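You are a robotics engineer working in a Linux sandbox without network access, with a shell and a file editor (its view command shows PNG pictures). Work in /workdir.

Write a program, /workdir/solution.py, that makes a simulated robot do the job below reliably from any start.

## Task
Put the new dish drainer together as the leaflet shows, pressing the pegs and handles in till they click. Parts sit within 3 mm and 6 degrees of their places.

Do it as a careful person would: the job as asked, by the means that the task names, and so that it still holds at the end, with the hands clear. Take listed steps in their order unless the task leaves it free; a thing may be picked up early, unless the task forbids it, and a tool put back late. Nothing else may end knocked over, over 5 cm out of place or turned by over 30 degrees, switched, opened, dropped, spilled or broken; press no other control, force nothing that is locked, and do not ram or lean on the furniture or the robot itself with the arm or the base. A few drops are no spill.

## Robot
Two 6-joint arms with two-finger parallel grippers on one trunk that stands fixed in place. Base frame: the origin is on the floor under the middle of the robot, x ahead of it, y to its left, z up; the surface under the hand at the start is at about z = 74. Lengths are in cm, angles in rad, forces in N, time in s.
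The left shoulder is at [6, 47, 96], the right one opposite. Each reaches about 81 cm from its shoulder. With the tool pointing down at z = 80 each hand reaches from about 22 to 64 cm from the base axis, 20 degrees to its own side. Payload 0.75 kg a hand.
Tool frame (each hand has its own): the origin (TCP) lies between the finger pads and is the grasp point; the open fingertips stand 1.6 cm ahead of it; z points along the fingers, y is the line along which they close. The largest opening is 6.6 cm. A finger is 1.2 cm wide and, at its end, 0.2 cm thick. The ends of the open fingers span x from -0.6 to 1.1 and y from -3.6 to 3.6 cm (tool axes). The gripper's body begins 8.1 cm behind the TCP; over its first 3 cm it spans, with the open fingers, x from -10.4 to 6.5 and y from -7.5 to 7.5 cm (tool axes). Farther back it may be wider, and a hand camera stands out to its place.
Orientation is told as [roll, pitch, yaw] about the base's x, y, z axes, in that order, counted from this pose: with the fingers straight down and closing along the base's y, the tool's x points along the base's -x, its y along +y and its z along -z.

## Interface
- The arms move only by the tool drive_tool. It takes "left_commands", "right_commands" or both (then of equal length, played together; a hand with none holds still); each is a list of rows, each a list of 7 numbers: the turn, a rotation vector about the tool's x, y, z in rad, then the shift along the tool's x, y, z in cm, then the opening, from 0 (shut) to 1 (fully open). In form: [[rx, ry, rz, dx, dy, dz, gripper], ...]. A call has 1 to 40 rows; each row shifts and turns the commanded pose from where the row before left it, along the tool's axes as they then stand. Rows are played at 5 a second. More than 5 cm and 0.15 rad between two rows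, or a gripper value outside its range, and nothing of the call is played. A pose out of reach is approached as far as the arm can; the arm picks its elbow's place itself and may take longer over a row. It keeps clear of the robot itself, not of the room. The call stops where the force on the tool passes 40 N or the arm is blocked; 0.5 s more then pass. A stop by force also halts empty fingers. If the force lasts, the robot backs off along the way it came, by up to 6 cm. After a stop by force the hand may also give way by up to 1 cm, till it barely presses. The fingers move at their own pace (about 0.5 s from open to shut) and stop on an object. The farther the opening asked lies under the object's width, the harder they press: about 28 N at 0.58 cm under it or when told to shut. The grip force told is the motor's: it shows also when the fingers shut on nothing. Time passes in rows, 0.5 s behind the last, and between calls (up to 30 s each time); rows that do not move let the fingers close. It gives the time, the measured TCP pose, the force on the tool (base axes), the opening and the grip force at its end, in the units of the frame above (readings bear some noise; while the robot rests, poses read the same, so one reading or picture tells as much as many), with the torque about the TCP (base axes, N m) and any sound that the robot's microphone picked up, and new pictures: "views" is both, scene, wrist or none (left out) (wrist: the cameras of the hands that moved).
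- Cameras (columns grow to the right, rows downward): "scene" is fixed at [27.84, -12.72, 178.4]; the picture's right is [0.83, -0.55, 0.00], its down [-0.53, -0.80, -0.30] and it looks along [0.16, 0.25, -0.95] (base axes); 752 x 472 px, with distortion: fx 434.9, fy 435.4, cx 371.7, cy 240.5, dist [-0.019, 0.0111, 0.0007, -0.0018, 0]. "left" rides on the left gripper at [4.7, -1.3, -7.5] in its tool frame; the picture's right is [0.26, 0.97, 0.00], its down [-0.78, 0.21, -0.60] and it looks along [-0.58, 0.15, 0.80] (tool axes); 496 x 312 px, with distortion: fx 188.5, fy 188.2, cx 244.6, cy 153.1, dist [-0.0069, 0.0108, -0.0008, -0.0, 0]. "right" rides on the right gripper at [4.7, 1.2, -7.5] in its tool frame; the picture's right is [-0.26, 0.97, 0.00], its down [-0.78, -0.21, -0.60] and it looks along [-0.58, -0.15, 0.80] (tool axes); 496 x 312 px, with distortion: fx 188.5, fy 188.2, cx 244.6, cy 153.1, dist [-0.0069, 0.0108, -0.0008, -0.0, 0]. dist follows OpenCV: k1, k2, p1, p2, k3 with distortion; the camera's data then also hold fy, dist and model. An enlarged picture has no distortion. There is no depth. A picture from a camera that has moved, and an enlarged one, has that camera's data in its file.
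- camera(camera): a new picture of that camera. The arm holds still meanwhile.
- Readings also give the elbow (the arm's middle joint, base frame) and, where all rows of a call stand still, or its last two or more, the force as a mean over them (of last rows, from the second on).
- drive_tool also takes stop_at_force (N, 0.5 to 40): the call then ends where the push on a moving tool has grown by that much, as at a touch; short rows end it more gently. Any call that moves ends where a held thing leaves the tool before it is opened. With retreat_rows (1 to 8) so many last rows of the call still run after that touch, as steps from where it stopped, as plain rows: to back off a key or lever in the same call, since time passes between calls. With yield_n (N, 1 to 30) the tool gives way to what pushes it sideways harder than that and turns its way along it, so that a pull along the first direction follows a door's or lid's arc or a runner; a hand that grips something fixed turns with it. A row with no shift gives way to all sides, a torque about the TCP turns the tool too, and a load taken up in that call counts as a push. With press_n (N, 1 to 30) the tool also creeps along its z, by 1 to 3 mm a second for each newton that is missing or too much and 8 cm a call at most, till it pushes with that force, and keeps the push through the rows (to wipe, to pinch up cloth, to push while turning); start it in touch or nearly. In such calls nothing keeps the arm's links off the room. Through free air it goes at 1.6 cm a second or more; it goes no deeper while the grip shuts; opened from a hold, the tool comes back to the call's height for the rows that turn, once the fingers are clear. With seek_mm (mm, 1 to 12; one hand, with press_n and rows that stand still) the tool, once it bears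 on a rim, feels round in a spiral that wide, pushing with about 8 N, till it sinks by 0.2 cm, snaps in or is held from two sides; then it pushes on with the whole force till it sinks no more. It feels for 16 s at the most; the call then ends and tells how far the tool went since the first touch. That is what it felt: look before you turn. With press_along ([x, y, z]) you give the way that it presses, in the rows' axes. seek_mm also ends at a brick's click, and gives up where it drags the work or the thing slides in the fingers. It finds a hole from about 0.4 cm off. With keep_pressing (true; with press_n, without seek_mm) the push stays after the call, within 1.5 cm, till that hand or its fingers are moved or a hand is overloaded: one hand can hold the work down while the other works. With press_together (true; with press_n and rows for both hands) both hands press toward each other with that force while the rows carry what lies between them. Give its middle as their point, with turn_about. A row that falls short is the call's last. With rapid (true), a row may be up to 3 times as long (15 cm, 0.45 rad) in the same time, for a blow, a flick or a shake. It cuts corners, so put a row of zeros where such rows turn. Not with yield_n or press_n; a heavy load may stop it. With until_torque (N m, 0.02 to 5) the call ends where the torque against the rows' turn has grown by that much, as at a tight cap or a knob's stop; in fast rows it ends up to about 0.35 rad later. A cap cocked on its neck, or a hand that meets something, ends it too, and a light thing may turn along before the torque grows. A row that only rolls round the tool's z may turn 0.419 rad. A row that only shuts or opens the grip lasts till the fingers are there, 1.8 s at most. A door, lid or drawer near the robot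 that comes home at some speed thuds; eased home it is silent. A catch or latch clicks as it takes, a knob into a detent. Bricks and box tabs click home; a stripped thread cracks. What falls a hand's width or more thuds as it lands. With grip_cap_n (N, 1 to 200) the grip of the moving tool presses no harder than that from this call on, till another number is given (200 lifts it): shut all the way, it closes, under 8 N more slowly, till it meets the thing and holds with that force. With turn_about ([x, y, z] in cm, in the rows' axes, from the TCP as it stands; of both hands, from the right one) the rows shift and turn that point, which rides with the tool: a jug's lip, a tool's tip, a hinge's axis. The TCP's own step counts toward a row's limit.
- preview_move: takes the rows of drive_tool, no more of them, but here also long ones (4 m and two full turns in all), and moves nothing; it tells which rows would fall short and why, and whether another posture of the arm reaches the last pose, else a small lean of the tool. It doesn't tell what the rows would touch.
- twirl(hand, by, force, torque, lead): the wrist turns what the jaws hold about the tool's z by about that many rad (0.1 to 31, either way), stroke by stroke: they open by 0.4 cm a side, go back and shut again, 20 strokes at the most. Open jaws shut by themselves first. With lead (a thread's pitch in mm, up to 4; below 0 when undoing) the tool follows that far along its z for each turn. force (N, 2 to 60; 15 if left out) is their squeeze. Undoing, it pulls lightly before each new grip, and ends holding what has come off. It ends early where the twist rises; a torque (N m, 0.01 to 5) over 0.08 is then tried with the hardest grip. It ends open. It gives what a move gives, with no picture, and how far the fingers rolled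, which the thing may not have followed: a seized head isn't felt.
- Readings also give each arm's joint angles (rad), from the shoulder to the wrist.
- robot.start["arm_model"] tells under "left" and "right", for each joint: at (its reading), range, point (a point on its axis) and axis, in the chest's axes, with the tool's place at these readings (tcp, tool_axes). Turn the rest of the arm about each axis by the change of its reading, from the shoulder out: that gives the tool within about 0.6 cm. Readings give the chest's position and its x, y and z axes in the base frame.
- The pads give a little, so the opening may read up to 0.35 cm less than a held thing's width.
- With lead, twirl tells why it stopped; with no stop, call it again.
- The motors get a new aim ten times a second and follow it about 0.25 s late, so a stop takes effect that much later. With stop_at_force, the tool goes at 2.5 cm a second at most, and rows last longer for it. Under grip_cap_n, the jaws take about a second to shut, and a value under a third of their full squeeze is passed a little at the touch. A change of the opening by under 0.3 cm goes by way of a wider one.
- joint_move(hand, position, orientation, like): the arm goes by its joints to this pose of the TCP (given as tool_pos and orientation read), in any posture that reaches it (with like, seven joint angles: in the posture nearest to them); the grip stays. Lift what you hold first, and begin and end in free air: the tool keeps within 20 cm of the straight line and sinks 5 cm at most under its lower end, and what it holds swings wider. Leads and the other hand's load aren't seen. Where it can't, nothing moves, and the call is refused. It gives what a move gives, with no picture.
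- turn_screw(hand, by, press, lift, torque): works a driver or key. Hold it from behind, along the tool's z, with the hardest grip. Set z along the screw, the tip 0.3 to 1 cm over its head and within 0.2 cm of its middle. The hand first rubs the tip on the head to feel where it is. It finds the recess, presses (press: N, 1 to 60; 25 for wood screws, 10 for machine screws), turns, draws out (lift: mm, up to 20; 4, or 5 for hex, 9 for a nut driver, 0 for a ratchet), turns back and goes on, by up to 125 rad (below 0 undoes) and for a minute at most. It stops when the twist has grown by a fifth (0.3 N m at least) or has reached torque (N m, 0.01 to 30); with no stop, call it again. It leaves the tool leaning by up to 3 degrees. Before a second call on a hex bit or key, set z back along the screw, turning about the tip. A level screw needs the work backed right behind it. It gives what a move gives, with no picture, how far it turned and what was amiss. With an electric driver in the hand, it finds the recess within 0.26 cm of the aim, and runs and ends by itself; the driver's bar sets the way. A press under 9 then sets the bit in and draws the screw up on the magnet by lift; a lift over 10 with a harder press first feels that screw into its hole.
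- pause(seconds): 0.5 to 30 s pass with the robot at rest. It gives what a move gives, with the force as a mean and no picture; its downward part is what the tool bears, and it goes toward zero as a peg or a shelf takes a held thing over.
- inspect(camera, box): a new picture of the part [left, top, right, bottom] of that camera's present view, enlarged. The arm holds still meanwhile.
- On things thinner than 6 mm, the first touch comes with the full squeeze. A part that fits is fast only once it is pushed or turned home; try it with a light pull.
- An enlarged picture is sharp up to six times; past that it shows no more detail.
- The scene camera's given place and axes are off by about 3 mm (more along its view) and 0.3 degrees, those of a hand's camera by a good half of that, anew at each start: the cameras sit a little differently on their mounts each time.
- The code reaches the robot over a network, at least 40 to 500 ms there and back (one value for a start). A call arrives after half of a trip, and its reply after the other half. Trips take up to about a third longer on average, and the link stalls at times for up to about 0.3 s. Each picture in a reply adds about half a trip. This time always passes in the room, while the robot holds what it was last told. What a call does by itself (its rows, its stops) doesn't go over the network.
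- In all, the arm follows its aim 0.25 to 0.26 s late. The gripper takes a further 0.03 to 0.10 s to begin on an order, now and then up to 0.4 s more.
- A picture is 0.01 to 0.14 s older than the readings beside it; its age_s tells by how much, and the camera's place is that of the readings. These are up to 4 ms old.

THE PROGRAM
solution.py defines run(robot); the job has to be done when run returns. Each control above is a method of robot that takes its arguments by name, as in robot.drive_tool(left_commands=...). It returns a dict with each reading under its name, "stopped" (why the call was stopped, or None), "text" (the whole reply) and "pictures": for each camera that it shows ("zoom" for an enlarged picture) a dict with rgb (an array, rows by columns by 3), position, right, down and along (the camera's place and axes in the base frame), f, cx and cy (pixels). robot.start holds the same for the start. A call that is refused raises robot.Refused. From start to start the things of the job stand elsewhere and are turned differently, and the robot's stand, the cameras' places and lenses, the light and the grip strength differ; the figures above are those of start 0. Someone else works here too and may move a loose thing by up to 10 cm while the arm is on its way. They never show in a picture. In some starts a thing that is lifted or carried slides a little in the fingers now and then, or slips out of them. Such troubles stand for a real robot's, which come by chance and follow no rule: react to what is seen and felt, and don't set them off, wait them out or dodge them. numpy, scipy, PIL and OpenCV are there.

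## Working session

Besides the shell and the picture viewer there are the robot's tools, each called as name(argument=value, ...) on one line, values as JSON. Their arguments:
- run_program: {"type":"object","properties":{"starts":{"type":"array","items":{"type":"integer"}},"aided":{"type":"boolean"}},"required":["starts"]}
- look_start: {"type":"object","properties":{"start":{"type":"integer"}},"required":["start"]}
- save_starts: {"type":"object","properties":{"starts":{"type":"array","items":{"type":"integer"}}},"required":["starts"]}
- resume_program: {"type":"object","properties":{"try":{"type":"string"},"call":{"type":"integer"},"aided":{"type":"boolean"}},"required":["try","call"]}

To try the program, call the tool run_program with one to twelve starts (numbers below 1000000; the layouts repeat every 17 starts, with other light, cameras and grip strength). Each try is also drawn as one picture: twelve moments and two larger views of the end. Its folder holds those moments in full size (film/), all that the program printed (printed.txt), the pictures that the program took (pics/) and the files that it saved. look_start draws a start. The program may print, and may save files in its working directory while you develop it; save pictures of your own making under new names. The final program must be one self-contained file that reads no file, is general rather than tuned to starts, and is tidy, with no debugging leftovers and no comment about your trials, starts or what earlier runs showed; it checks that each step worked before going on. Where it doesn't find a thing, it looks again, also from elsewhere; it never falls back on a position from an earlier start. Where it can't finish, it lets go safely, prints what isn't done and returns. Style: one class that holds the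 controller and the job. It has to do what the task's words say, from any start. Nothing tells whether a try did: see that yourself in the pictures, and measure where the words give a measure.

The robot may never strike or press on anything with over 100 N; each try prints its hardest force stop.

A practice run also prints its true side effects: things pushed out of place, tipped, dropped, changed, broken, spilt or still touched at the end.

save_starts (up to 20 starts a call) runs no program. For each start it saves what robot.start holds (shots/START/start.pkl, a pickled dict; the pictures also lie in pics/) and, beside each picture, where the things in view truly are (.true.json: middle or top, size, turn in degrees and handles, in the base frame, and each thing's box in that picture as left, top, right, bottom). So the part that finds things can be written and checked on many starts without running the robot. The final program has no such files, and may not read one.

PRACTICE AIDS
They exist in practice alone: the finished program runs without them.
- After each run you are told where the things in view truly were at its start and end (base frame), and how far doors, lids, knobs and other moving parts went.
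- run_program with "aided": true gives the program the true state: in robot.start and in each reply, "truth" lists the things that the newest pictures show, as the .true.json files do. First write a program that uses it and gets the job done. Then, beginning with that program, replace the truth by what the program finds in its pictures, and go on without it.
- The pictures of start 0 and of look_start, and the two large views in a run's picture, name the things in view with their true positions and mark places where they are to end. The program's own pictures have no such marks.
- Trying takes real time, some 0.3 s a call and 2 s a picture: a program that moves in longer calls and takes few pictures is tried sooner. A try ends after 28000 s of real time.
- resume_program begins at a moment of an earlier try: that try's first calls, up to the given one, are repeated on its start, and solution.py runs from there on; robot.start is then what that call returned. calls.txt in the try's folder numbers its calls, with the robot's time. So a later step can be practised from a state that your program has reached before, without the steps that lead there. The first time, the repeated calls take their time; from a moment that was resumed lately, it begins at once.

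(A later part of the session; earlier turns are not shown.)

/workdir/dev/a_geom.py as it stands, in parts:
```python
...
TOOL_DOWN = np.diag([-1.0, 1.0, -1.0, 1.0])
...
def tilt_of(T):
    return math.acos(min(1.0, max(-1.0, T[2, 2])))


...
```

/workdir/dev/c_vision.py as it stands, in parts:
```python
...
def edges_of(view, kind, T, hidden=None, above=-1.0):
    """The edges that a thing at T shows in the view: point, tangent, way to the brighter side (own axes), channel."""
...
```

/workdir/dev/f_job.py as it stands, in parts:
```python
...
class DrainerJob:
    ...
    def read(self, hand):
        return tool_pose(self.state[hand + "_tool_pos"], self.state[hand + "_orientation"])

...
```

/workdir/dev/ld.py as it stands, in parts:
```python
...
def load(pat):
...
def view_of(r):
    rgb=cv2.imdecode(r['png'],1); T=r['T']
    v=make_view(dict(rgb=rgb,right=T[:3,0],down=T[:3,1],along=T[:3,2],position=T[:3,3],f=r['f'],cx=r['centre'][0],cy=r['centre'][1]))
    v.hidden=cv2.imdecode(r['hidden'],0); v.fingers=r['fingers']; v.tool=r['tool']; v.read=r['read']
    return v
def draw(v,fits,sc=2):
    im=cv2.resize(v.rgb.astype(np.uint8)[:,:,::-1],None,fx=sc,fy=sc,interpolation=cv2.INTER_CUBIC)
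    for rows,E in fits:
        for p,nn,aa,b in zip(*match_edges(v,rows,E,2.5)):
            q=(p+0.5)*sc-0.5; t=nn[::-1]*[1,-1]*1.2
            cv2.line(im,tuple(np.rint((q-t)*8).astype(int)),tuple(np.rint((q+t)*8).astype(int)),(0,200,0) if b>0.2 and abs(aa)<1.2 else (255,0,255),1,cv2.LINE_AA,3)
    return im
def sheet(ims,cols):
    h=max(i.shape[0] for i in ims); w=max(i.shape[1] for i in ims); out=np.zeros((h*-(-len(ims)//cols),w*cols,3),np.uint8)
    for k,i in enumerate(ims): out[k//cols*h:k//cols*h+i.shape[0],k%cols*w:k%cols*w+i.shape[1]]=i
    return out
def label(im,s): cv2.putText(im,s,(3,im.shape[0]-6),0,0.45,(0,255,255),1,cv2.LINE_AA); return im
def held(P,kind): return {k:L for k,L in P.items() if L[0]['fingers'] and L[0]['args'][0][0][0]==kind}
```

```bash
cd /workdir/dev; sed -n 331,640p f_job.py; cat g_dev.py; cat ld.py; cat x7.py
```

```text
        self.rise(hand)

    def aim(self, part, place, height, aside=(0, 0)):
        """The tool's pose that holds the part so high over the place, and so far aside in the place's axes."""
        return place @ pose((*aside, height)) @ inverse(part.at)

    def offset(self, part, place):
        """How the part lies off the place, in the place's axes."""
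        return step_between(np.eye(4), inverse(place) @ self.place_of(part))

    def insert(self, hand, part, host, place):
        """Sets the held part into the dish's socket at this place, and presses it home."""
        self.travel(hand, self.aim(part, place, CARRY))
        self.sight(hand, self.group(host), wide=True)
        self.go(hand, self.aim(part, place, CARRY), self.aim(part, place, 3.0), pace=1.5, learn=0.5)
        middle = np.zeros(2)
        for attempt in range(4):
            self.sight(hand, self.group(host))
            self.settle(hand, self.aim(part, place, 1.75, middle), part.at[:3, 3], 0.12)
            self.note("over", attempt, self.offset(part, place), self.truth(part, place))
            if self.feel_in(hand, part, host, place, middle):
                self.note("RESULT", part.kind, attempt)
                return
            pitch = self.offset(part, place)[4]
            if part.kind in ARCHES and abs(pitch) > 0.04:
                middle[0] += 0.15 * np.sign(pitch)
            self.relax(hand)
            self.go(hand, lifted(self.tool(hand), 2.6 - self.offset(part, place)[2]), pace=0.5)
        raise RuntimeError(f"the {part.kind} does not go in")

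    def feel_in(self, hand, part, host, place, middle):
        """Lowers the part and slides it over the socket's rim till it sinks in; tells whether it is home."""
        self.snapped, drift, level = False, np.zeros(2), None
        self.go(hand, self.aim(part, place, 0.8, middle), pace=0.3)
        self.note("down", self.offset(part, place), self.truth(part, place))
        for aside in middle + SEARCH:
            for _ in range(3):
                sunk = self.bear(hand, 3, self.aim(part, place, 0, aside - drift))
                here = self.offset(part, place)
                self.note("touch", aside, here, self.truth(part, place))
                if sunk < 0.1 or here[2] < 0.7:
                    break
            if level is None:
                level = math.inf if part.kind == "peg" else max(0.8, here[2] - 0.3)
            if self.snapped or here[2] < level:
                if self.press_home(hand, part, host, place, aside):
                    return True
                here = self.offset(part, place)
                if abs(here[4]) > 0.04 or math.hypot(*here[:2]) > 0.9:
                    return False
                level = here[2] - 0.25
            drift = np.clip(drift + 0.5 * (here[:2] - aside), -0.3, 0.3)
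        return False

    def press_home(self, hand, part, host, place, aside):
        """Presses the part down; tells whether it has clicked or, if it is one that doesn't, is seen to sit on the socket's floor."""
        clicks = part.kind in CLICKING and host == "base"
        height = self.offset(part, place)[2]
        if not clicks and height > 0.2:
            self.go(hand, self.aim(part, place, max(-0.1, height - 0.6), aside), pace=0.25)
        for force in (6, 9, 12, 15, 18) if clicks else (4, 6, 8):
            if self.snapped:
                break
            sunk = self.bear(hand, force, self.aim(part, place, 0, aside))
            here = self.offset(part, place)
            self.note("push", force, here, self.truth(part, place))
            if math.hypot(*here[:2]) > 0.9 or (not clicks and here[2] < 0.25 and sunk < 0.15) or (force > 10 and here[2] > 0.9):
                break
        self.relax(hand)
        if self.snapped:
            return True
        part.pressed = True
        self.sight(hand, self.group(host))
        here = self.offset(part, place)
        self.note("seated", here, self.truth(part, place))
        return not clicks and here[2] < 0.4 and math.hypot(*here[:2]) < 0.6 and abs(here[4]) < 0.07

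    def stand(self, hand, part, place):
        """Lowers the held part till it stands at this place."""
        self.travel(hand, self.aim(part, place, CARRY + FLOOR_Z))
        self.wrist_view(hand)
        self.go(hand, self.aim(part, place, CARRY + FLOOR_Z), self.aim(part, place, 2.5), pace=1.5, learn=0.7)
        self.settle(hand, self.aim(part, place, 1.5), part.at[:3, 3], 0.4)
        self.go(hand, self.aim(part, place, 0.3), pace=0.4)
        for _ in range(8):
            if self.bear(hand, 4, self.aim(part, place, 0)) < 0.08:
                break
        self.relax(hand)
        self.note("stood", self.offset(part, place))

    def put(self, hand, part, host, place):
        """Puts the held part at this place, in a dish or on the table, and lets go of it."""
        if host:
            self.insert(hand, part, host, place)
            at = inverse(self.dishes[host]) @ place
        else:
            self.stand(hand, part, place)
            T = self.place_of(part)
            at = flat(*T[:2, 3], place[2, 3], yaw_of(T))
        self.set_opening(hand, GRIP[part.kind][3 if host == "base" else 2])
        part.host, part.at = host, at
        self.rise(hand)

    def grasp_costs(self, hand, part, tools, opening):
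        return self.effort(hand, tools, CARRY) + crowding(tools, opening, balls_of(self.standing(part)))

    def choose(self, part, places):
        """The cheapest way to take the part to the place given for each hand: its cost, the hand, the grasp and its style."""
        (poses, styles), options = GRASPS[part.kind], []
        for hand, place in places.items():
            picks = self.grasp_costs(hand, part, self.place_of(part) @ poses, GRIP[part.kind][2])
            totals = styles + part.tried[hand] + picks.min(1) + self.grasp_costs(hand, part, place @ poses, GRIP[part.kind][3]).min(1)
            style = np.argmin(totals)
            options.append((totals[style], hand, poses[style, np.argmin(picks[style])], style))
        return min(options, key=lambda option: option[0])

    def best_turn(self, hand, part, place):
        """The cost of bringing the held part to the place, and the turn of the place that suits the hand best."""
        count = GRASPS[part.kind][0].shape[1]
        places = np.array([place @ flat(0, 0, 0, 2 * math.pi * k / count) for k in range(count)])
        costs = self.grasp_costs(hand, part, places @ inverse(part.at), GRIP[part.kind][3])
        return costs.min(), places[np.argmin(costs)]

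    def fit(self, seat, part):
        """Fetches this part, or any of the right kind, and seats it."""
        places = dict.fromkeys(SHOULDER, self.dishes["base"] @ seat_pose(seat))
        parts = [part] if part else [p for p in self.parts if p.kind == seat[0] and p.host != "base"]
        cost, hand, G, style, part = min([(*self.choose(p, places), p) for p in parts], key=lambda option: option[0])
        self.note("FIT", seat, hand, cost, tilt_of(G @ TOOL_DOWN))
        if cost > 12:
            raise RuntimeError(f"the {part.kind} cannot be taken to its seat")
        part.seat = seat
        part.tried[hand][style] += 0.7
        self.pick(hand, part, G)
        self.deliver(hand, part)

    def deliver(self, hand, part):
        """Seats the held part. Where that is out of reach, or has failed twice, the part goes back."""
        part.rounds += 1
        cost, place = self.best_turn(hand, part, self.dishes["base"] @ seat_pose(part.seat)) if part.seat else (NEVER, None)
        if cost > 14 or part.rounds > 2:
            host, at = part.home
            self.put(hand, part, host, self.best_turn(hand, part, self.dishes[host] @ at if host else at)[1])
            return
        things = self.group("base")
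        self.put(hand, part, "base", place)
        self.filled.append(part.seat)
        self.troubles = self.drags = 0
        self.devcheck(hand, part, things)

    def set_aside(self, cup, course):
        """Stands a cup on free ground, on the table or in the pegs' tray, out of the way of the drags to come."""
        drags, tray = [move for move in course if move.path], self.dishes["peg_tray"]
        rims = [gaps_to(self.dishes[name], (14.5, 11.5), 1.8) for name in HOLDERS]
        holders = [gaps_to(tray @ flat(x, y, 0), HOLDER[kind][:2], 0) for kind, x, y in HOLDERS["peg_tray"]]
        room = np.maximum(np.min([self.bare_table - 1.5, *rims], axis=0), np.min([-rims[1] - 0.3, self.bare_table, *holders], axis=0))
        for T in [self.dishes["base"]] + [T for move in drags for T in move.path]:
            room = np.minimum(room, gaps_to(T, (17, 11.5), 1.65) - 1.5 * (rims[1] > 0))
        cells = grid(MAP_X, MAP_Y)
        spots = [((T @ move.hold[0])[:2, 3], 9) for move in drags for T in move.path]
        for point, radius in spots + [(T[:2, 3], 5 if kind == "cup" else 2) for kind, T in self.standing(cup)]:
            room = np.minimum(room, np.linalg.norm(cells - point, axis=1).reshape(room.shape) - radius)
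        options = []
        for hand in SHOULDER:
            far = np.linalg.norm(cells - SHOULDER[hand][:2], axis=1).reshape(room.shape)
            worth = np.minimum(room, 6.5) - 0.02 * np.abs(far - 38) - 9 * ((far > 60) | (far < 26) | (np.abs(MAP_Y) > 56))
            x, y, _ = peaks(worth[None], 1, 0)[0]
            place = flat(x, y, TABLE_Z + FLOOR_Z * (at_cells(rims[1], np.array([x, y])) < 0), yaw_of(tray))
            cost, _, G, _ = self.choose(cup, {hand: place})
            options.append((cost + 3 * max(0, 4.5 - worth.max()) ** 2, hand, G, place))
        cost, hand, G, place = min(options, key=lambda option: option[0])
        self.note("ASIDE", hand, cost, cup.at[:2, 3], place[:2, 3])
        if cost > 12:
            raise RuntimeError("there is no room to set a cup aside")
        cup.seat = None
        self.pick(hand, cup, G)
        self.put(hand, cup, None, self.best_turn(hand, cup, place)[1])

    def drag(self, hand, hold, path):
        """Slides the base along the path."""
        G, width, _ = hold
        arm = self.arms[hand]
        self.come_over(hand, self.dishes["base"] @ G, self.group("base"), width + 1.35, 3.6)
        self.settle(hand, lifted(self.dishes["base"] @ G, 2.4), within=0.25)
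        self.settle(hand, self.dishes["base"] @ G)
        try:
            found = self.set_opening(hand, 0)
            self.note("hold", found, width, self.state[hand + "_grip_force"])
            if abs(found - width) > 0.45:
                raise RuntimeError("the fingers missed the base")
            tools = [lifted(T @ G, 0.1) for T in path[1:]]
            self.go(hand, *tools, pace=0.9)
            for _ in range(2):
                miss = step_between(self.tool(hand), tools[-1]) * [1, 1, 0, 0, 0, 1]
                self.note("dragged", miss, self.state[hand + "_opening"], self.truth(None, None))
                if not 0.6 < math.hypot(*miss[:2]) + 15 * abs(miss[5]) < 4:
                    break
                self.drive(hand, [moved(arm.aim, miss * k / 3) for k in (1, 2, 3, 3, 3)])
        finally:
            self.relax(hand)
            T = self.tool(hand) @ inverse(G)
            self.dishes["base"] = flat(*T[:2, 3], TABLE_Z, yaw_of(T))
            self.set_opening(hand, width + 1.0)
            self.rise(hand)

    # ------------------------------------------------------------ planning

    def plan(self):
        """The drags of the base and the seatings that finish the job, in the leaflet's order."""
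        loose, trays = [p for p in self.parts if p.host != "base"], [self.dishes[tray] for tray in HOLDERS]
        cups = [p for p in loose if p.kind == "cup"]
        gaps = np.min([self.open_ground] + [gaps_to(T, (14.5, 11.5), 1.8) for T in trays], axis=0)
        bounds = np.min([self.open_ground + 0.6] + [gaps_to(T, (14.5, 11.5), 1.8) + NUDGE for T in self.tray_homes], axis=0)
        near_cups = np.min([np.full(gaps.shape, 99.0)] + [gaps_to(cup.at, (2.6, 2.6), 0.6) for cup in cups], axis=0)
        lattice = base_lattice(self.dishes["base"], gaps, bounds, near_cups, self.edge)
        heights = height_map(balls_of([(p.kind, self.place_of(p)) for p in loose if p.host]), trays)
        margins, reaches = np.where(np.arange(len(lattice.poses)) == lattice.here, 0, 0.7), {}

        def reach(hand, seat):
            if (hand, seat) not in reaches:
                places = lattice.poses @ seat_pose(seat)
                near = (np.linalg.norm(places[:, :2, 3] - SHOULDER[hand][:2], axis=1) < 73) & (places[:, 0, 3] > self.edge + 0.5)
                bases, tools = lattice.poses[near], seat_pose(seat) @ GRASPS[seat[0]][0]
                costs = self.effort(hand, bases[:, None, None] @ tools, CARRY, margins[near, None, None]) if near.any() else np.zeros((0, *tools.shape[:2]))
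                for k in np.ndindex(tools.shape[:2]):
                    able = costs[(..., *k)] < 6
                    costs[(able, *k)] += 3 * bumps(bases[able], tools[k], GRIP[seat[0]][3], heights)
                reaches[hand, seat] = near, costs
            return reaches[hand, seat]

        def seating(seat, part, done):
            kind, costs = seat[0], np.full(len(lattice.poses), NEVER)
            poses, styles = GRASPS[kind]
            crowd = crowding(seat_pose(seat) @ poses, GRIP[kind][3], balls_of([(other[0], seat_pose(other)) for other in done]))
            sources = np.array([self.place_of(p) for p in ([part] if part else loose) if p.kind == kind])
            for hand in SHOULDER:
                picks = styles + self.effort(hand, sources[:, None, None] @ poses, CARRY).min(2).mean(0)
                if picks.min() < 8:
                    near, puts = reach(hand, seat)
                    costs[near] = np.minimum(costs[near], (puts + crowd + picks[:, None]).min((1, 2)))
            return np.where(costs < 10, costs, NEVER) + lattice.unease

        steps = []
        for kind in dict.fromkeys(seat[0] for seat in SEATS if seat not in self.filled):
            seats = [seat for seat in SEATS if seat[0] == kind and seat not in self.filled]
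            parts = [cups, cups[::-1]] if kind == "cup" else [[None] * len(seats)]
            steps.append([list(zip(order, those)) for order in (seats, seats[::-1]) for those in parts])
        course, total = cheapest_course(lattice, hold_graph(lattice, heights, self.effort), steps, self.filled, seating, 1.5 * self.drags)
        self.note("PLAN", total, len(lattice.poses), *[(m.hand, m.hold[0][:2, 3], m.hold[2], m.path[-1][:2, 3], math.degrees(yaw_of(m.path[-1]))) if m.path else m.seat[0] + str(SEATS.index(m.seat)) for m in course])
        if not course:
            raise RuntimeError("no place for the base brings its seats within reach")
        return course

    def in_the_way(self, cup, move):
        balls = balls_of([(cup.kind, cup.at)])
        return any(at_cells(gaps_to(T, (17, 11.5), 1.65), cup.at[:2, 3]) < 4.6 or clearance(T @ move.hold[0], FULL_OPENING, balls) < 1.2 for T in move.path)

    def follow(self, course):
        """Does the course up to and with its first drag."""
        for k, move in enumerate(course):
            if not move.path:
                self.fit(move.seat, move.part)
                if move.seat not in self.filled:
                    raise RuntimeError(f"the {move.seat[0]} had to go back")
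                continue
            for cup in [p for p in self.parts if not p.host]:
                if self.in_the_way(cup, move):
                    self.set_aside(cup, course[k:])
            self.drag(move.hand, move.hold, move.path)
            self.drags += 1
            return

    def run(self):
        while len(self.filled) < len(SEATS) and self.troubles < 6:
            try:
                self.survey()
                loaded = [hand for hand in SHOULDER if self.held(hand)]
                for hand in loaded:
                    self.check_grip(hand)
                    self.deliver(hand, self.held(hand))
                if not loaded:
                    self.follow(self.plan())
            except (RuntimeError, self.robot.Refused) as trouble:
                print(trouble)
                self.note("TROUBLE", str(trouble))
                self.troubles += 1
        for hand in SHOULDER:
            self.park(hand)
        self.note("END", len(self.filled), self.verdict())


def run(robot):
    DrainerJob(robot).run()
import pickle
np.set_printoptions(precision=2, suppress=True, linewidth=200)
LOG = open("log.txt", "w"); VIEWS = []
NCALL = [0]; DUMP = [None]; TRUTH = [None]
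def _note(self, *a, view=None, reply=None):
    if reply is not None:
        NCALL[0] += 1
        if reply.get('truth'): TRUTH[0] = reply['truth']
        if 'zoom' in reply.get('pictures', {}) and 'heard' not in reply['text']: return
        odd = [l for l in reply['text'].split('\n') if not l.startswith(('time', 'left_', 'right_', 'chest', 'left joints', 'right joints', 'stops so far')) and l.strip()]
        if odd: print('   TEXT', ' / '.join(odd)[:300], file=LOG, flush=True)
        return
    def f(x):
        if isinstance(x, np.ndarray) and x.shape == (6,): return "[%.2f %.2f %.2f | %.1f %.1f %.1f]" % (*x[:3], *np.degrees(x[3:]))
        if isinstance(x, float): return "%.2f" % x
        if isinstance(x, tuple): return "(" + " ".join(map(f, x)) + ")"
        return str(x)
    tag = ""
    if view is not None:
        tag = "#%d" % len(VIEWS); VIEWS.append(1)
        raw = view.rgb.astype(np.uint8)[:, :, ::-1]
        im = cv2.resize(raw, None, fx=2, fy=2, interpolation=cv2.INTER_LINEAR)
        for px, n, way, w in view.drawn:
            for p, nn, aa, b in zip(px, n, way, w):
                q = (p + 0.5) * 2 - 0.5; t = nn[::-1] * [1, -1] * 1.2
                cv2.line(im, tuple(np.rint((q - t) * 8).astype(int)), tuple(np.rint((q + t) * 8).astype(int)), (0, 255, 0) if b > 0.2 and abs(aa) < 1.2 else (255, 0, 255), 1, cv2.LINE_AA, 3)
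        cv2.putText(im, tag + " " + str(a[0]), (5, im.shape[0] - 8), 0, 0.8, (0, 255, 255), 2)
        cv2.imwrite("v%03d.jpg" % (len(VIEWS) - 1), im)
    print("%.0f/%d" % (self.state["time"], NCALL[0]), *map(f, a), tag, file=LOG, flush=True)
DrainerJob.note = _note
_mv = make_view
def make_view(p):
    v = _mv(p); v.drawn = []; return v
_reg = register
def register(view, *a, **k):
    n = len(view.fits); T0 = view.T.copy(); out = _reg(view, *a, **k)
    if DUMP[0] and hasattr(view, 'tool'):
        pickle.dump(dict(png=cv2.imencode('.png', view.rgb.astype(np.uint8))[1], T=T0, f=view.f, centre=view.centre, hidden=cv2.imencode('.png', view.hidden)[1], fingers=view.fingers,
                         tool=view.tool, read=view.read, args=a[:4], wide=len(a) > 4 and a[4] is not None, out=out, call=NCALL[0], truth=TRUTH[0]), DUMP[0]); DUMP[0].flush()
    for rows, E in view.fits[n:]:
        if len(rows): view.drawn.append(match_edges(view, rows, E, 2.5))
    return out
KIND = {'drainer base': 'base', 'tall plate hoop': 'tall', 'low plate hoop': 'low', 'cutlery cup': 'cup', 'tumbler peg': 'peg', 'drainer handle': 'handle'}
def true_things(truth):
    return [(KIND[t['name']], flat(*t['centre'][:2], t['foot_top_z'][0], np.radians(t['yaw'] + (90 if KIND[t['name']] in ('tall', 'low', 'handle') else 0)))) for t in truth if t['name'] in KIND]
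def true_survey(job):
    W = true_things(job.robot.camera(camera='scene')['truth'])
    job.dishes['base'] = [T for k, T in W if k == 'base'][0]
    H = [T for k, T in W if k in ('tall', 'low')]; P = [T for k, T in W if k == 'peg']; G = [T for k, T in W if k == 'handle']
    job.dishes['hoop_tray'] = flat(*np.mean([T[:2, 3] for T in H], 0), 74, wrap(yaw_of(H[0]), np.pi))
    job.dishes['peg_tray'] = flat(*np.mean([T[:2, 3] for T in P], 0), 74, wrap(yaw_of(G[0]), np.pi)) @ pose((10.5, 0, 0))
    for p, T in zip(job.parts[-2:], [T for k, T in W if k == 'cup']): p.at = T
def _truth(self, part, place):
    tr = self.state.get('truth')
    if not tr: return ''
    out = ''
    b = [t for t in tr if t['name'] == 'drainer base']
    if b:
        self._tb = flat(*b[0]['centre'][:2], 74, np.radians(b[0]['yaw']))
    if part is not None:
        S = getattr(self, '_tb', self.dishes['base']) @ inverse(self.dishes['base']) @ place
        c = [t for t in tr if KIND.get(t['name']) == part.kind]
        if c:
            t = min(c, key=lambda t: np.linalg.norm(np.array(t['centre'][:2]) - S[:2, 3]))
            out = 'TRUE d %s z %.1f yaw %.0f tilt %s' % ((np.array(t['centre'][:2]) - S[:2, 3]) @ S[:2, :2], t['centre'][2] - t['size'][2] / 2 - 74.4, np.degrees(wrap(np.radians(t['yaw']) - yaw_of(S), np.pi / 2)), t['tilt'])
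    if b: out += ' base %s %s' % (b[0]['centre'][:2], b[0]['yaw'])
    return out
DrainerJob.truth = _truth
def _devcheck(self, hand, part, things):
    try: view = self.sight(hand, things)
    except RuntimeError: return
    P = self.place_of(part)
    steps = np.array([np.r_[P[:3, :3] @ s[:3], P[:3, :3] @ s[3:]] for s in np.array([(0, 0, .6, 0, .115, 0), (0, 0, .6, 0, -.115, 0), (0, 0, 1.2, 0, 0, 0), (0, 0, .6, .115, 0, 0), (0, 0, .6, -.115, 0, 0)])])
    E, score = register(view, [(part.kind, P, 1.15)], (), P, [0.2, 0.2, 0.6, 0.08, 0.08, 0.03], steps)
    self.note("CHECK", part.kind, score, step_between(np.eye(4), inverse(P) @ E @ P), self.truth(part, P), view=view)
DrainerJob.devcheck = _devcheck
def _verdict(self):
    tr = self.robot.camera(camera='scene').get('truth')
    if not tr: return ''
    b = [t for t in tr if t['name'] == 'drainer base'][0]; B = flat(*b['centre'][:2], 74, np.radians(b['yaw'])); bad = []
    for seat in SEATS:
        S = B @ seat_pose(seat); c = [t for t in tr if KIND.get(t['name']) == seat[0]]
        if not c: bad.append(seat); continue
        t = min(c, key=lambda t: np.linalg.norm(np.array(t['centre'][:2]) - S[:2, 3]))
        d = np.linalg.norm(np.array(t['centre'][:2]) - S[:2, 3]); z = t['centre'][2] - t['size'][2] / 2 - 74.4
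        if d > 0.35 or z > 0.3 or t['tilt'] > 4: bad.append((seat[0], round(d, 2), round(z, 2), t['tilt']))
    return 'VERDICT ' + (str(bad) if bad else 'ok')
DrainerJob.verdict = _verdict
import pickle,glob,sys,os
HERE=os.path.dirname(os.path.abspath(__file__))
exec(''.join(open(os.path.join(HERE,n)).read() for n in 'a_geom.py b_model.py c_vision.py d_arm.py e_survey.py e_zplan.py f_job.py'.split()))
np.set_printoptions(precision=2,suppress=True,linewidth=200)
def load(pat):
    P={}
    for f in sorted(glob.glob(pat+'/dump.pkl')):
        with open(f,'rb') as h:
            while True:
                try: r=pickle.load(h)
                except EOFError: break
                r['run']=f.split('/')[-2]; P.setdefault((r['run'],r['call']),[]).append(r)
    return P
def view_of(r):
    rgb=cv2.imdecode(r['png'],1); T=r['T']
    v=make_view(dict(rgb=rgb,right=T[:3,0],down=T[:3,1],along=T[:3,2],position=T[:3,3],f=r['f'],cx=r['centre'][0],cy=r['centre'][1]))
    v.hidden=cv2.imdecode(r['hidden'],0); v.fingers=r['fingers']; v.tool=r['tool']; v.read=r['read']
    return v
def draw(v,fits,sc=2):
    im=cv2.resize(v.rgb.astype(np.uint8)[:,:,::-1],None,fx=sc,fy=sc,interpolation=cv2.INTER_CUBIC)
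    for rows,E in fits:
        for p,nn,aa,b in zip(*match_edges(v,rows,E,2.5)):
            q=(p+0.5)*sc-0.5; t=nn[::-1]*[1,-1]*1.2
            cv2.line(im,tuple(np.rint((q-t)*8).astype(int)),tuple(np.rint((q+t)*8).astype(int)),(0,200,0) if b>0.2 and abs(aa)<1.2 else (255,0,255),1,cv2.LINE_AA,3)
    return im
def sheet(ims,cols):
    h=max(i.shape[0] for i in ims); w=max(i.shape[1] for i in ims); out=np.zeros((h*-(-len(ims)//cols),w*cols,3),np.uint8)
    for k,i in enumerate(ims): out[k//cols*h:k//cols*h+i.shape[0],k%cols*w:k%cols*w+i.shape[1]]=i
    return out
def label(im,s): cv2.putText(im,s,(3,im.shape[0]-6),0,0.45,(0,255,255),1,cv2.LINE_AA); return im
def held(P,kind): return {k:L for k,L in P.items() if L[0]['fingers'] and L[0]['args'][0][0][0]==kind}

class Exp(DrainerJob):
    count = dict(handle=0, peg=0)
    def insert(self, hand, part, host, place):
        self.travel(hand, self.aim(part, place, CARRY))
        self.sight(hand, self.group(host), wide=True)
        self.go(hand, self.aim(part, place, CARRY), self.aim(part, place, 3.0), pace=1.5, learn=0.5)
        self.count[part.kind] += 1; n = self.count[part.kind]
        rng = np.random.default_rng(int(self.state['time'] * 10))
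        for attempt in range(5):
            middle = np.zeros(2)
            if part.kind == 'handle' and n == 2 and attempt == 0:
                middle = np.array([(0.45, 0), (-0.45, 0), (0, 0.4), (0, -0.4)][rng.integers(4)], float)
            self.sight(hand, self.group(host))
            self.note("seen", attempt, self.offset(part, place), self.truth(part, place))
            self.settle(hand, self.aim(part, place, 1.6, middle), part.at[:3, 3], 0.12)
            self.sight(hand, self.group(host))
            self.note("over", attempt, self.offset(part, place), self.truth(part, place))
            self.snapped = False
            self.go(hand, self.aim(part, place, 0.8, middle), pace=0.3)
            self.note("down", self.offset(part, place), self.truth(part, place))
            for _ in range(3):
                sunk = self.bear(hand, 3, self.aim(part, place, 0, middle))
                here = self.offset(part, place)
                self.note("touch", middle, here, self.truth(part, place))
                if sunk < 0.1 or here[2] < 0.7: break
            if part.kind == 'handle':
                part.pressed = True
                self.sight(hand, self.group(host))
                self.note("touching", self.offset(part, place), self.truth(part, place))
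            if not middle.any() and (here[2] < 0.8 or part.kind == 'peg'):
                for force in (6, 9, 12):
                    if self.snapped: break
                    self.bear(hand, force, self.aim(part, place, 0))
                    self.note("push", force, self.offset(part, place), self.truth(part, place))
            if self.snapped:
                for _ in range(2):
                    self.bear(hand, 3, self.aim(part, place, 0))
                    self.note("eased", self.offset(part, place), self.truth(part, place))
                if part.kind == 'peg' and n == 2:
                    for k in (0.3, 0.6, 0.9):
                        self.bear(hand, 3, self.aim(part, place, 0, (k, 0)))
                        self.note("leant", self.offset(part, place), self.truth(part, place), self.state[hand + '_force'])
                if n == (1 if part.kind == 'handle' else 3):
                    self.popped = False
                    for force in (0.01, -1, -2, -3, -4, -6, -8, -10, -13):
                        self.bear(hand, force, self.aim(part, place, 0))
                        self.note("pull", force, self.offset(part, place), self.truth(part, place), self.state[hand + '_force'])
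                        if 'pop' in self.state['text'] or self.offset(part, place)[2] > 0.6: break
                    self.snapped = False
                    for force in (3, 6, 9, 12):
                        if self.snapped: break
                        self.bear(hand, force, self.aim(part, place, 0))
                        self.note("repush", force, self.offset(part, place), self.truth(part, place))
                    self.bear(hand, 3, self.aim(part, place, 0))
                self.note("RESULT", part.kind, attempt)
                return
            self.relax(hand)
            self.go(hand, lifted(self.tool(hand), 2.6 - self.offset(part, place)[2]), pace=0.5)
        raise SystemError
def run(robot):
    DUMP[0] = open('dump.pkl', 'wb')
    job = Exp(robot); job.filled = SEATS[:8] + SEATS[13:]
    try: job.run()
    except SystemError: pass
```

```bash
cd /workdir/dev; cat q2.py; cat > q3.py <<'EOF'
exec(open('ld.py').read())
P=load('/workdir/runs/027*'); H=held(P,'handle')
for k,L in H.items():
    r=L[0]; v=view_of(r)
    tr=[t for t in r['truth'] if t['name']=='drainer handle']
    T=r['args'][0][0][1]
    t=min(tr,key=lambda t:np.linalg.norm(np.array(t['centre'][:2])-T[:2,3]))
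    print(k,len(L),[round(x['out'][1],2) for x in L],'z %.1f'%(T[2,3]-74.4),'tilt',t['tilt'],'tool tilt %.0f'%np.degrees(tilt_of(r['tool']@TOOL_DOWN)))
print(t)
EOF
python q3.py
```

```text
from ld import *
P=load('/workdir/runs/027*'); H=held(P,'handle'); print(len(P),len(H))
ims=[]
for k,L in H.items():
    t=[t for t in L[0]['truth'] if t['name']=='drainer handle']
    print(k[0][-2:],k[1],[ (x['tilt']) for x in t],end='; ')
r=L[0]; v=view_of(r); print(v.rgb.shape,v.f, [t for t in r['truth'] if t['name']=='drainer handle'])
('027_start37', 52) 3 [0.79, 0.75, 0.66] z 11.2 tilt 1 tool tilt 21
('027_start37', 54) 3 [0.83, 0.74, 0.62] z 2.9 tilt 0 tool tilt 21
('027_start37', 58) 3 [0.81, 0.75, 0.62] z 1.5 tilt 1 tool tilt 21
('027_start37', 61) 3 [0.82, 0.77, 0.62] z 0.4 tilt 1 tool tilt 20
('027_start37', 84) 3 [0.82, 0.81, 0.72] z 10.4 tilt 2 tool tilt 11
('027_start37', 86) 3 [0.89, 0.88, 0.77] z 3.2 tilt 1 tool tilt 11
('027_start37', 91) 3 [0.82, 0.78, 0.79] z 1.4 tilt 2 tool tilt 10
('027_start37', 94) 3 [0.77, 0.6, 0.76] z 1.0 tilt 1 tool tilt 11
('027_start37', 97) 3 [0.87, 0.84, 0.77] z 2.4 tilt 1 tool tilt 11
('027_start37', 100) 3 [0.77, 0.72, 0.76] z 1.5 tilt 1 tool tilt 11
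('027_start37', 104) 3 [0.92, 0.92, 0.74] z 0.5 tilt 1 tool tilt 12
('027_start40', 15) 3 [0.8, 0.75, 0.66] z 10.7 tilt 2 tool tilt 29
('027_start40', 17) 3 [0.74, 0.7, 0.62] z 3.0 tilt 1 tool tilt 29
('027_start40', 20) 3 [0.87, 0.82, 0.64] z 1.4 tilt 1 tool tilt 28
('027_start40', 23) 3 [0.85, 0.82, 0.59] z 0.2 tilt 2 tool tilt 28
('027_start40', 87) 3 [0.81, 0.79, 0.63] z 10.7 tilt 3 tool tilt 20
('027_start40', 89) 3 [0.79, 0.78, 0.59] z 2.9 tilt 2 tool tilt 20
('027_start40', 92) 3 [0.81, 0.79, 0.58] z 1.6 tilt 1 tool tilt 21
('027_start40', 95) 3 [0.8, 0.55, 0.6] z 0.5 tilt 6 tool tilt 20
('027_start40', 98) 3 [0.8, 0.57, 0.57] z 2.2 tilt 6 tool tilt 20
('027_start40', 100) 3 [0.85, 0.62, 0.6] z 1.5 tilt 2 tool tilt 16
('027_start40', 105) 3 [0.73, 0.32, 0.6] z 0.8 tilt 11 tool tilt 18
('027_start40', 108) 3 [0.75, 0.51, 0.6] z 2.3 tilt 10 tool tilt 18
('027_start40', 110) 3 [0.78, 0.56, 0.59] z 1.8 tilt 8 tool tilt 16
('027_start40', 115) 3 [0.7, 0.33, 0.59] z 1.0 tilt 11 tool tilt 14
('027_start40', 118) 3 [0.74, 0.51, 0.61] z 2.1 tilt 10 tool tilt 14
('027_start40', 121) 3 [0.64, 0.24, 0.6] z 1.6 tilt 12 tool tilt 15
('027_start40', 124) 3 [0.59, 0.26, 0.61] z 1.7 tilt 12 tool tilt 14
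('027_start40', 127) 3 [0.62, 0.29, 0.62] z 2.0 tilt 11 tool tilt 13
('027_start40', 129) 3 [0.65, 0.49, 0.64] z 1.7 tilt 9 tool tilt 10
('027_start40', 132) 4 [0.68, 0.43, 0.54, 0.62] z 1.6 tilt 11 tool tilt 10
('027_start42', 32) 3 [0.78, 0.74, 0.63] z 11.1 tilt 1 tool tilt 12
('027_start42', 34) 3 [0.85, 0.88, 0.71] z 3.5 tilt 0 tool tilt 11
('027_start42', 36) 3 [0.84, 0.81, 0.71] z 1.6 tilt 1 tool tilt 11
('027_start42', 39) 3 [0.68, 0.69, 0.75] z 0.4 tilt 1 tool tilt 10
('027_start42', 87) 3 [0.81, 0.47, 0.61] z 11.3 tilt 5 tool tilt 11
('027_start42', 89) 3 [0.77, 0.46, 0.59] z 2.9 tilt 3 tool tilt 14
('027_start42', 92) 3 [0.81, 0.4, 0.6] z 1.4 tilt 2 tool tilt 14
('027_start42', 95) 3 [0.84, 0.43, 0.58] z 1.0 tilt 0 tool tilt 16
('027_start42', 98) 3 [0.83, 0.49, 0.6] z 2.6 tilt 1 tool tilt 16
('027_start42', 101) 3 [0.86, 0.52, 0.59] z 1.4 tilt 2 tool tilt 18
('027_start42', 105) 3 [0.74, 0.57, 0.56] z 0.7 tilt 10 tool tilt 19
('027_start42', 111) 3 [0.74, 0.67, 0.59] z 2.5 tilt 10 tool tilt 14
('027_start42', 116) 3 [0.84, 0.47, 0.59] z 1.7 tilt 2 tool tilt 11
('027_start42', 119) 3 [0.85, 0.54, 0.59] z 1.6 tilt 1 tool tilt 14
('027_start42', 122) 3 [0.85, 0.5, 0.61] z 1.5 tilt 2 tool tilt 14
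('027_start42', 127) 3 [0.82, 0.48, 0.6] z 1.6 tilt 3 tool tilt 17
('027_start42', 131) 3 [0.77, 0.47, 0.58] z 0.6 tilt 10 tool tilt 16
('027_start42', 137) 3 [0.77, 0.75, 0.63] z 2.0 tilt 10 tool tilt 12
('027_start42', 140) 3 [0.75, 0.72, 0.62] z 1.5 tilt 9 tool tilt 11
('027_start42', 143) 3 [0.75, 0.7, 0.6] z 1.0 tilt 10 tool tilt 12
('027_start48', 53) 3 [0.63, 0.64, 0.66] z 11.2 tilt 2 tool tilt 12
('027_start48', 55) 3 [0.76, 0.76, 0.72] z 3.2 tilt 1 tool tilt 12
('027_start48', 58) 3 [0.79, 0.77, 0.7] z 1.5 tilt 1 tool tilt 11
('027_start48', 61) 3 [0.73, 0.69, 0.72] z 0.4 tilt 1 tool tilt 11
('027_start48', 108) 3 [0.69, 0.68, 0.61] z 9.8 tilt 2 tool tilt 11
('027_start48', 110) 3 [0.64, 0.46, 0.59] z 3.8 tilt 0 tool tilt 13
('027_start48', 115) 3 [0.71, 0.53, 0.59] z 1.8 tilt 2 tool tilt 10
('027_start48', 118) 3 [0.72, 0.59, 0.61] z 0.6 tilt 6 tool tilt 7
('027_start48', 121) 3 [0.67, 0.54, 0.58] z 2.4 tilt 5 tool tilt 7
('027_start48', 125) 3 [0.77, 0.69, 0.59] z 1.4 tilt 3 tool tilt 9
('027_start48', 128) 3 [0.71, 0.57, 0.57] z 0.1 tilt 1 tool tilt 11
('027_start50', 15) 3 [0.73, 0.72, 0.62] z 11.0 tilt 1 tool tilt 21
('027_start50', 17) 3 [0.82, 0.77, 0.66] z 2.9 tilt 1 tool tilt 20
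('027_start50', 20) 3 [0.86, 0.83, 0.68] z 1.4 tilt 1 tool tilt 20
('027_start50', 23) 3 [0.78, 0.56, 0.66] z 0.3 tilt 0 tool tilt 20
('027_start50', 66) 3 [0.71, 0.7, 0.6] z 10.7 tilt 1 tool tilt 20
('027_start50', 68) 4 [0.75, 0.72, 0.54, 0.54] z 3.1 tilt 1 tool tilt 20
('027_start50', 71) 4 [0.74, 0.65, 0.51, 0.51] z 1.5 tilt 1 tool tilt 20
('027_start50', 74) 4 [0.76, 0.66, 0.46, 0.46] z 1.1 tilt 2 tool tilt 20
('027_start50', 77) 4 [0.78, 0.82, 0.52, 0.52] z 2.2 tilt 3 tool tilt 20
('027_start50', 81) 4 [0.79, 0.66, 0.52, 0.52] z 1.4 tilt 1 tool tilt 20
('027_start50', 84) 3 [0.69, 0.75, 0.58] z 0.1 tilt 3 tool tilt 17
{'name': 'drainer handle', 'centre': [27.2, 9.7, 78.0], 'size': [1.2, 8.0, 6.5], 'yaw': -15.0, 'tilt': 3, 'foot_top_z': [74.6, 81.4]}
```

```bash
cd /workdir/dev; cat > q4.py <<'EOF'
from ld import *
P=load('/workdir/runs/027*'); H=held(P,'handle')
keys=[('027_start37',58),('027_start40',92),('027_start42',92),('027_start42',105),('027_start48',115),('027_start50',71)]
ims=[]
for k in keys:
    v=view_of(H[k][0]); ims.append(label(draw(v,[],1.5),str(k)))
cv2.imwrite('/workdir/a.png',sheet(ims,2))
EOF
python q4.py
```

```text
(no output)
```

View /workdir/a.png

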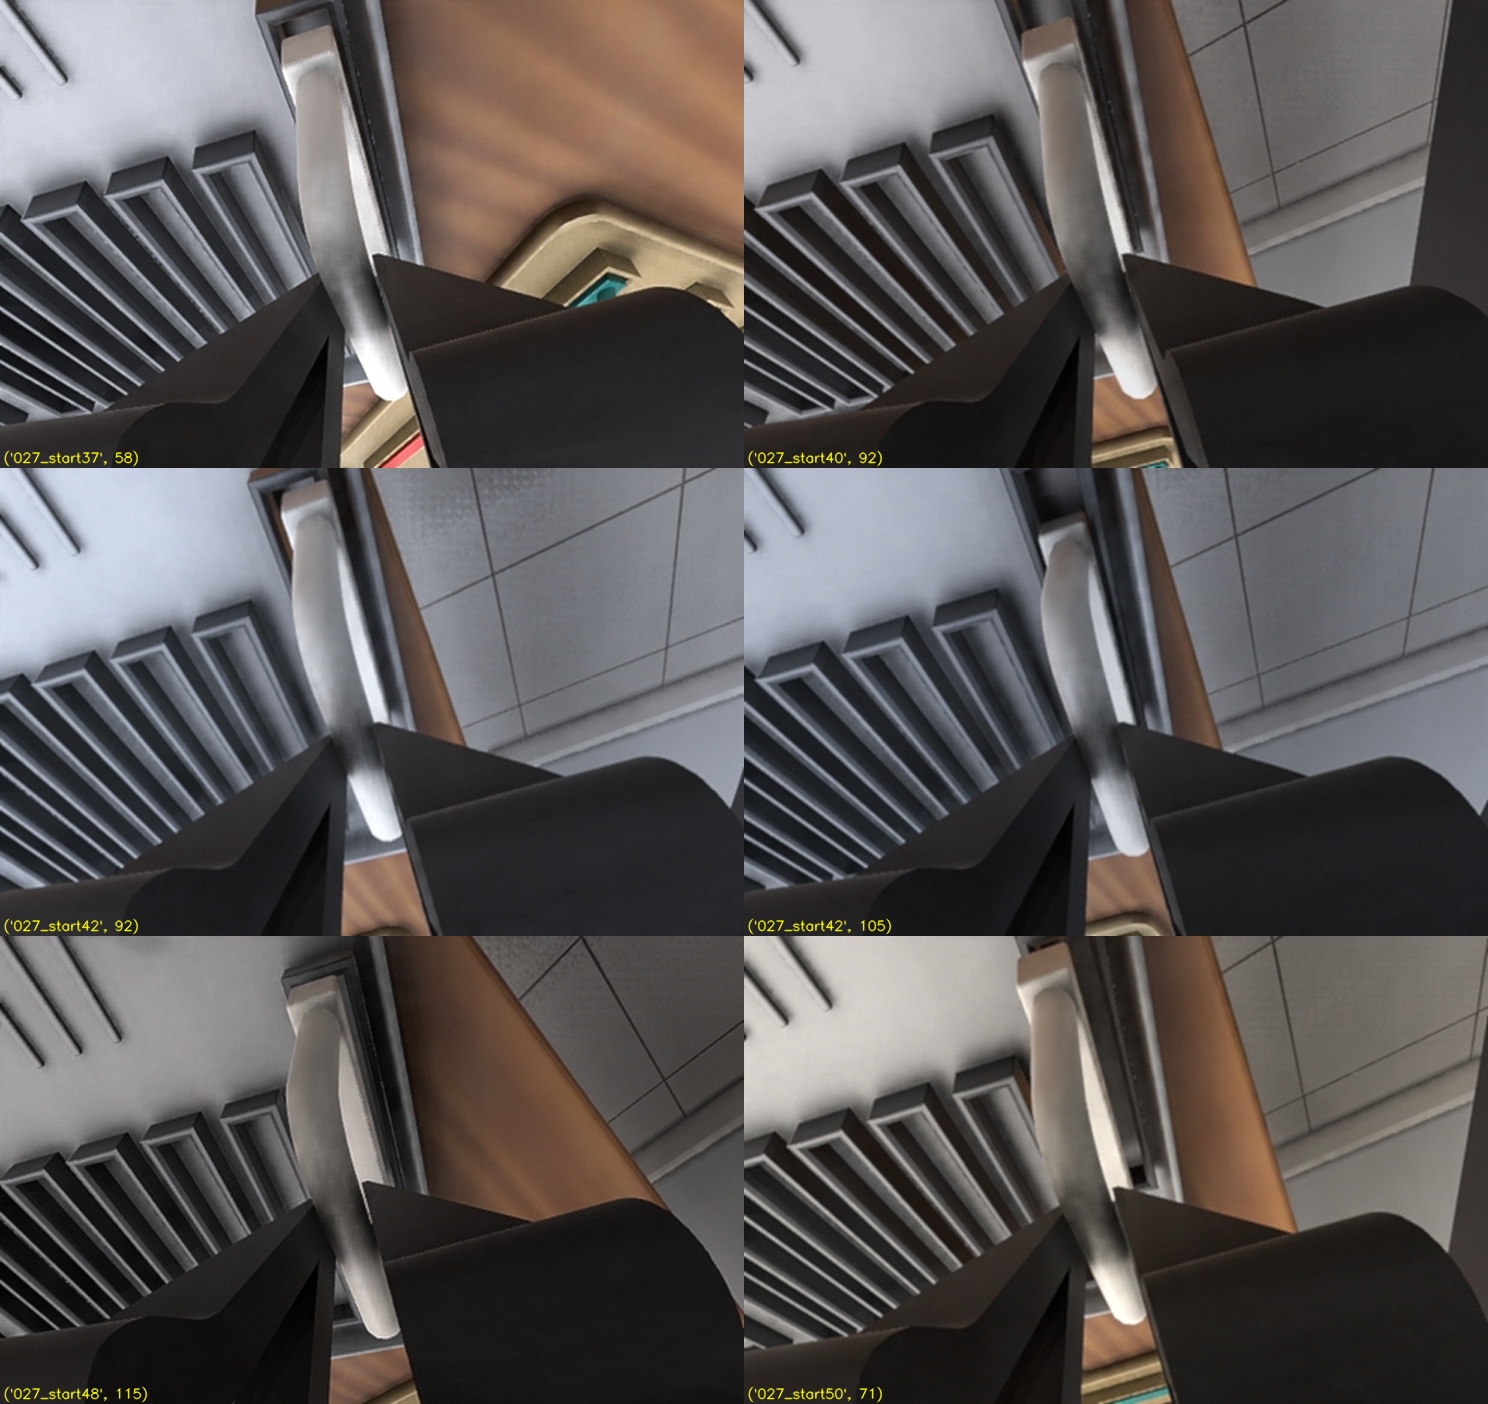

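```bash
cd /workdir/dev; cat > q4.py <<'EOF'
from ld import *
P=load('/workdir/runs/027*'); H=held(P,'handle')
keys=[('027_start37',58),('027_start40',92),('027_start42',92),('027_start48',115)]
ims=[]
for k in keys:
    r=H[k][0]; v=view_of(r); T=r['out'][0]@r['args'][0][0][1]
    rows=edges_of(v,'handle',T); print(len(rows),(rows[:,2]<1.45).sum())
    im=draw(v,[(rows,T)],4)[:1150,680:1130]
    ims.append(label(im.copy(),str(k)))
cv2.imwrite('/workdir/a.png',sheet(ims,4))
EOF
python q4.py; cat cal1.py | head -60
```

```text
93 24
95 30
98 33
91 33
from cal0 import *
import cal0
data=pickle.load(open('dev/cal.pkl','rb'))
data=[d for d in data if d['a']>0.2]
D=dict(S['D0'])
if os.path.exists('dev/D.json') and 'fresh' not in sys.argv: D.update(json.load(open('dev/D.json')))
FIX={'bx','by','steep','bevel','tx','ty','hb','gb','cup'}
FIX-=set(sys.argv)
names=[k for k in D if k not in FIX]
for d in data: d['v']=viewof(d['l']); d['off']=[np.zeros(3) for _ in d['items']]
def rows_for(v,items,i,hid): return edges_of(v,items[i][0],items[i][1],hid)
def setD(D): S['SHAPES']=make_shapes(D)
for it,reach in enumerate([5,4,3,3,2.5,2.5]):
    setD(D); base=S['SHAPES']
    alt={}
    for n in names:
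        sh=make_shapes(dict(D,**{n:D[n]+1e-5}))
        alt[n]={k:sh[k] for k in sh if sh[k].edges.shape!=base[k].edges.shape or sh[k].rods.shape!=base[k].rods.shape or np.abs(sh[k].edges-base[k].edges).max()>0 or (len(sh[k].rods) and np.abs(sh[k].rods-base[k].rods).max()>0)}
    H=np.eye(len(names))*4.;g=np.zeros(len(names)); back=[];ag={}
    for d in data:
        v=d['v'];items=d['items'];eye=v.T[:3,3];S['SHAPES']=base
        sil=[silhouette(v,k,T) for k,T in items]; m=6+3*len(items); J=[];A=[];R=[];Wt=[]
        for i,(k,T) in enumerate(items):
            hid=np.zeros_like(v.hidden);S['SHAPES']=base
            for j,(k2,T2) in enumerate(items):
                if j!=i and (k in('base','hoop_tray','peg_tray') or (k2 not in('hoop_tray','peg_tray') and np.linalg.norm(T2[:3,3]-eye)<np.linalg.norm(T[:3,3]-eye))): hid|=sil[j]
            rows=edges_of(v,k,T,hid,above=1.0 if k in('tall','low','handle','peg') else -1)
            if len(rows)<10: continue
            ag.setdefault(k,[]).append(agreement(v,rows,T))
            px,nr,way,w=match_edges(v,rows,T,reach)
            rate=edge_rates(v,rows,T,nr,eye); own=edge_rates(v,rows,T,nr,T[:3,3])
            j=np.zeros((len(rows),m)); j[:,:6]=rate; j[:,6+3*i:9+3*i]=own[:,[0,1,5]]
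            a=np.zeros((len(rows),len(names)))
            for c,n in enumerate(names):
                if k in alt[n]:
                    S['SHAPES']=dict(base,**{k:alt[n][k]}); r2=edges_of(v,k,T,hid,above=1.0 if k in('tall','low','handle','peg') else -1)
                    if r2.shape==rows.shape: a[:,c]=((project(v,carry(T,r2[:,:3]))[0]-px)*nr).sum(1)/1e-5
            J.append(j);A.append(a);R.append(way);Wt.append(w/(1+(way/(reach/2.5))**2)**2)
        if not J: back.append(None);continue
        J,A,R,Wt=np.vstack(J),np.vstack(A),np.concatenate(R),np.concatenate(Wt)/4
        P=np.diag(1/np.array([.5,.5,.5,.02,.02,.02]+[.05,.05,.01]*len(items))**2)
        off=np.r_[np.zeros(6),np.concatenate(d['off'])]
        Hjj=J.T*Wt@J+P; Hja=J.T*Wt@A; gj=J.T*Wt@R-P@off; X=np.linalg.solve(Hjj,np.c_[Hja,gj])
        H+=A.T*Wt@A-Hja.T@X[:,:-1]; g+=A.T*Wt@R-Hja.T@X[:,-1]; back.append(X)
    dD=np.linalg.solve(H,g)
    for n,x in zip(names,dD): D[n]+=x
    for d,X in zip(data,back):
        if X is None: continue
        s=X[:,-1]-X[:,:-1]@dD; E=about(d['v'].T[:3,3],s[:6])
        for i,(k,T) in enumerate(d['items']):
            o=s[6+3*i:9+3*i]; d['off'][i]=d['off'][i]+o; d['items'][i]=(k,E@moved(T,np.array([o[0],o[1],0,0,0,o[2]])))
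    print(it,{k:round(float(np.mean(a)),2) for k,a in ag.items()},flush=True)
print({k:round(float(x),3) for k,x in D.items()})
json.dump({k:float(x) for k,x in D.items()},open('dev/D.json','w'))
for d in data: d.pop('v')
pickle.dump(data,open('dev/cal.pkl','wb'))
```

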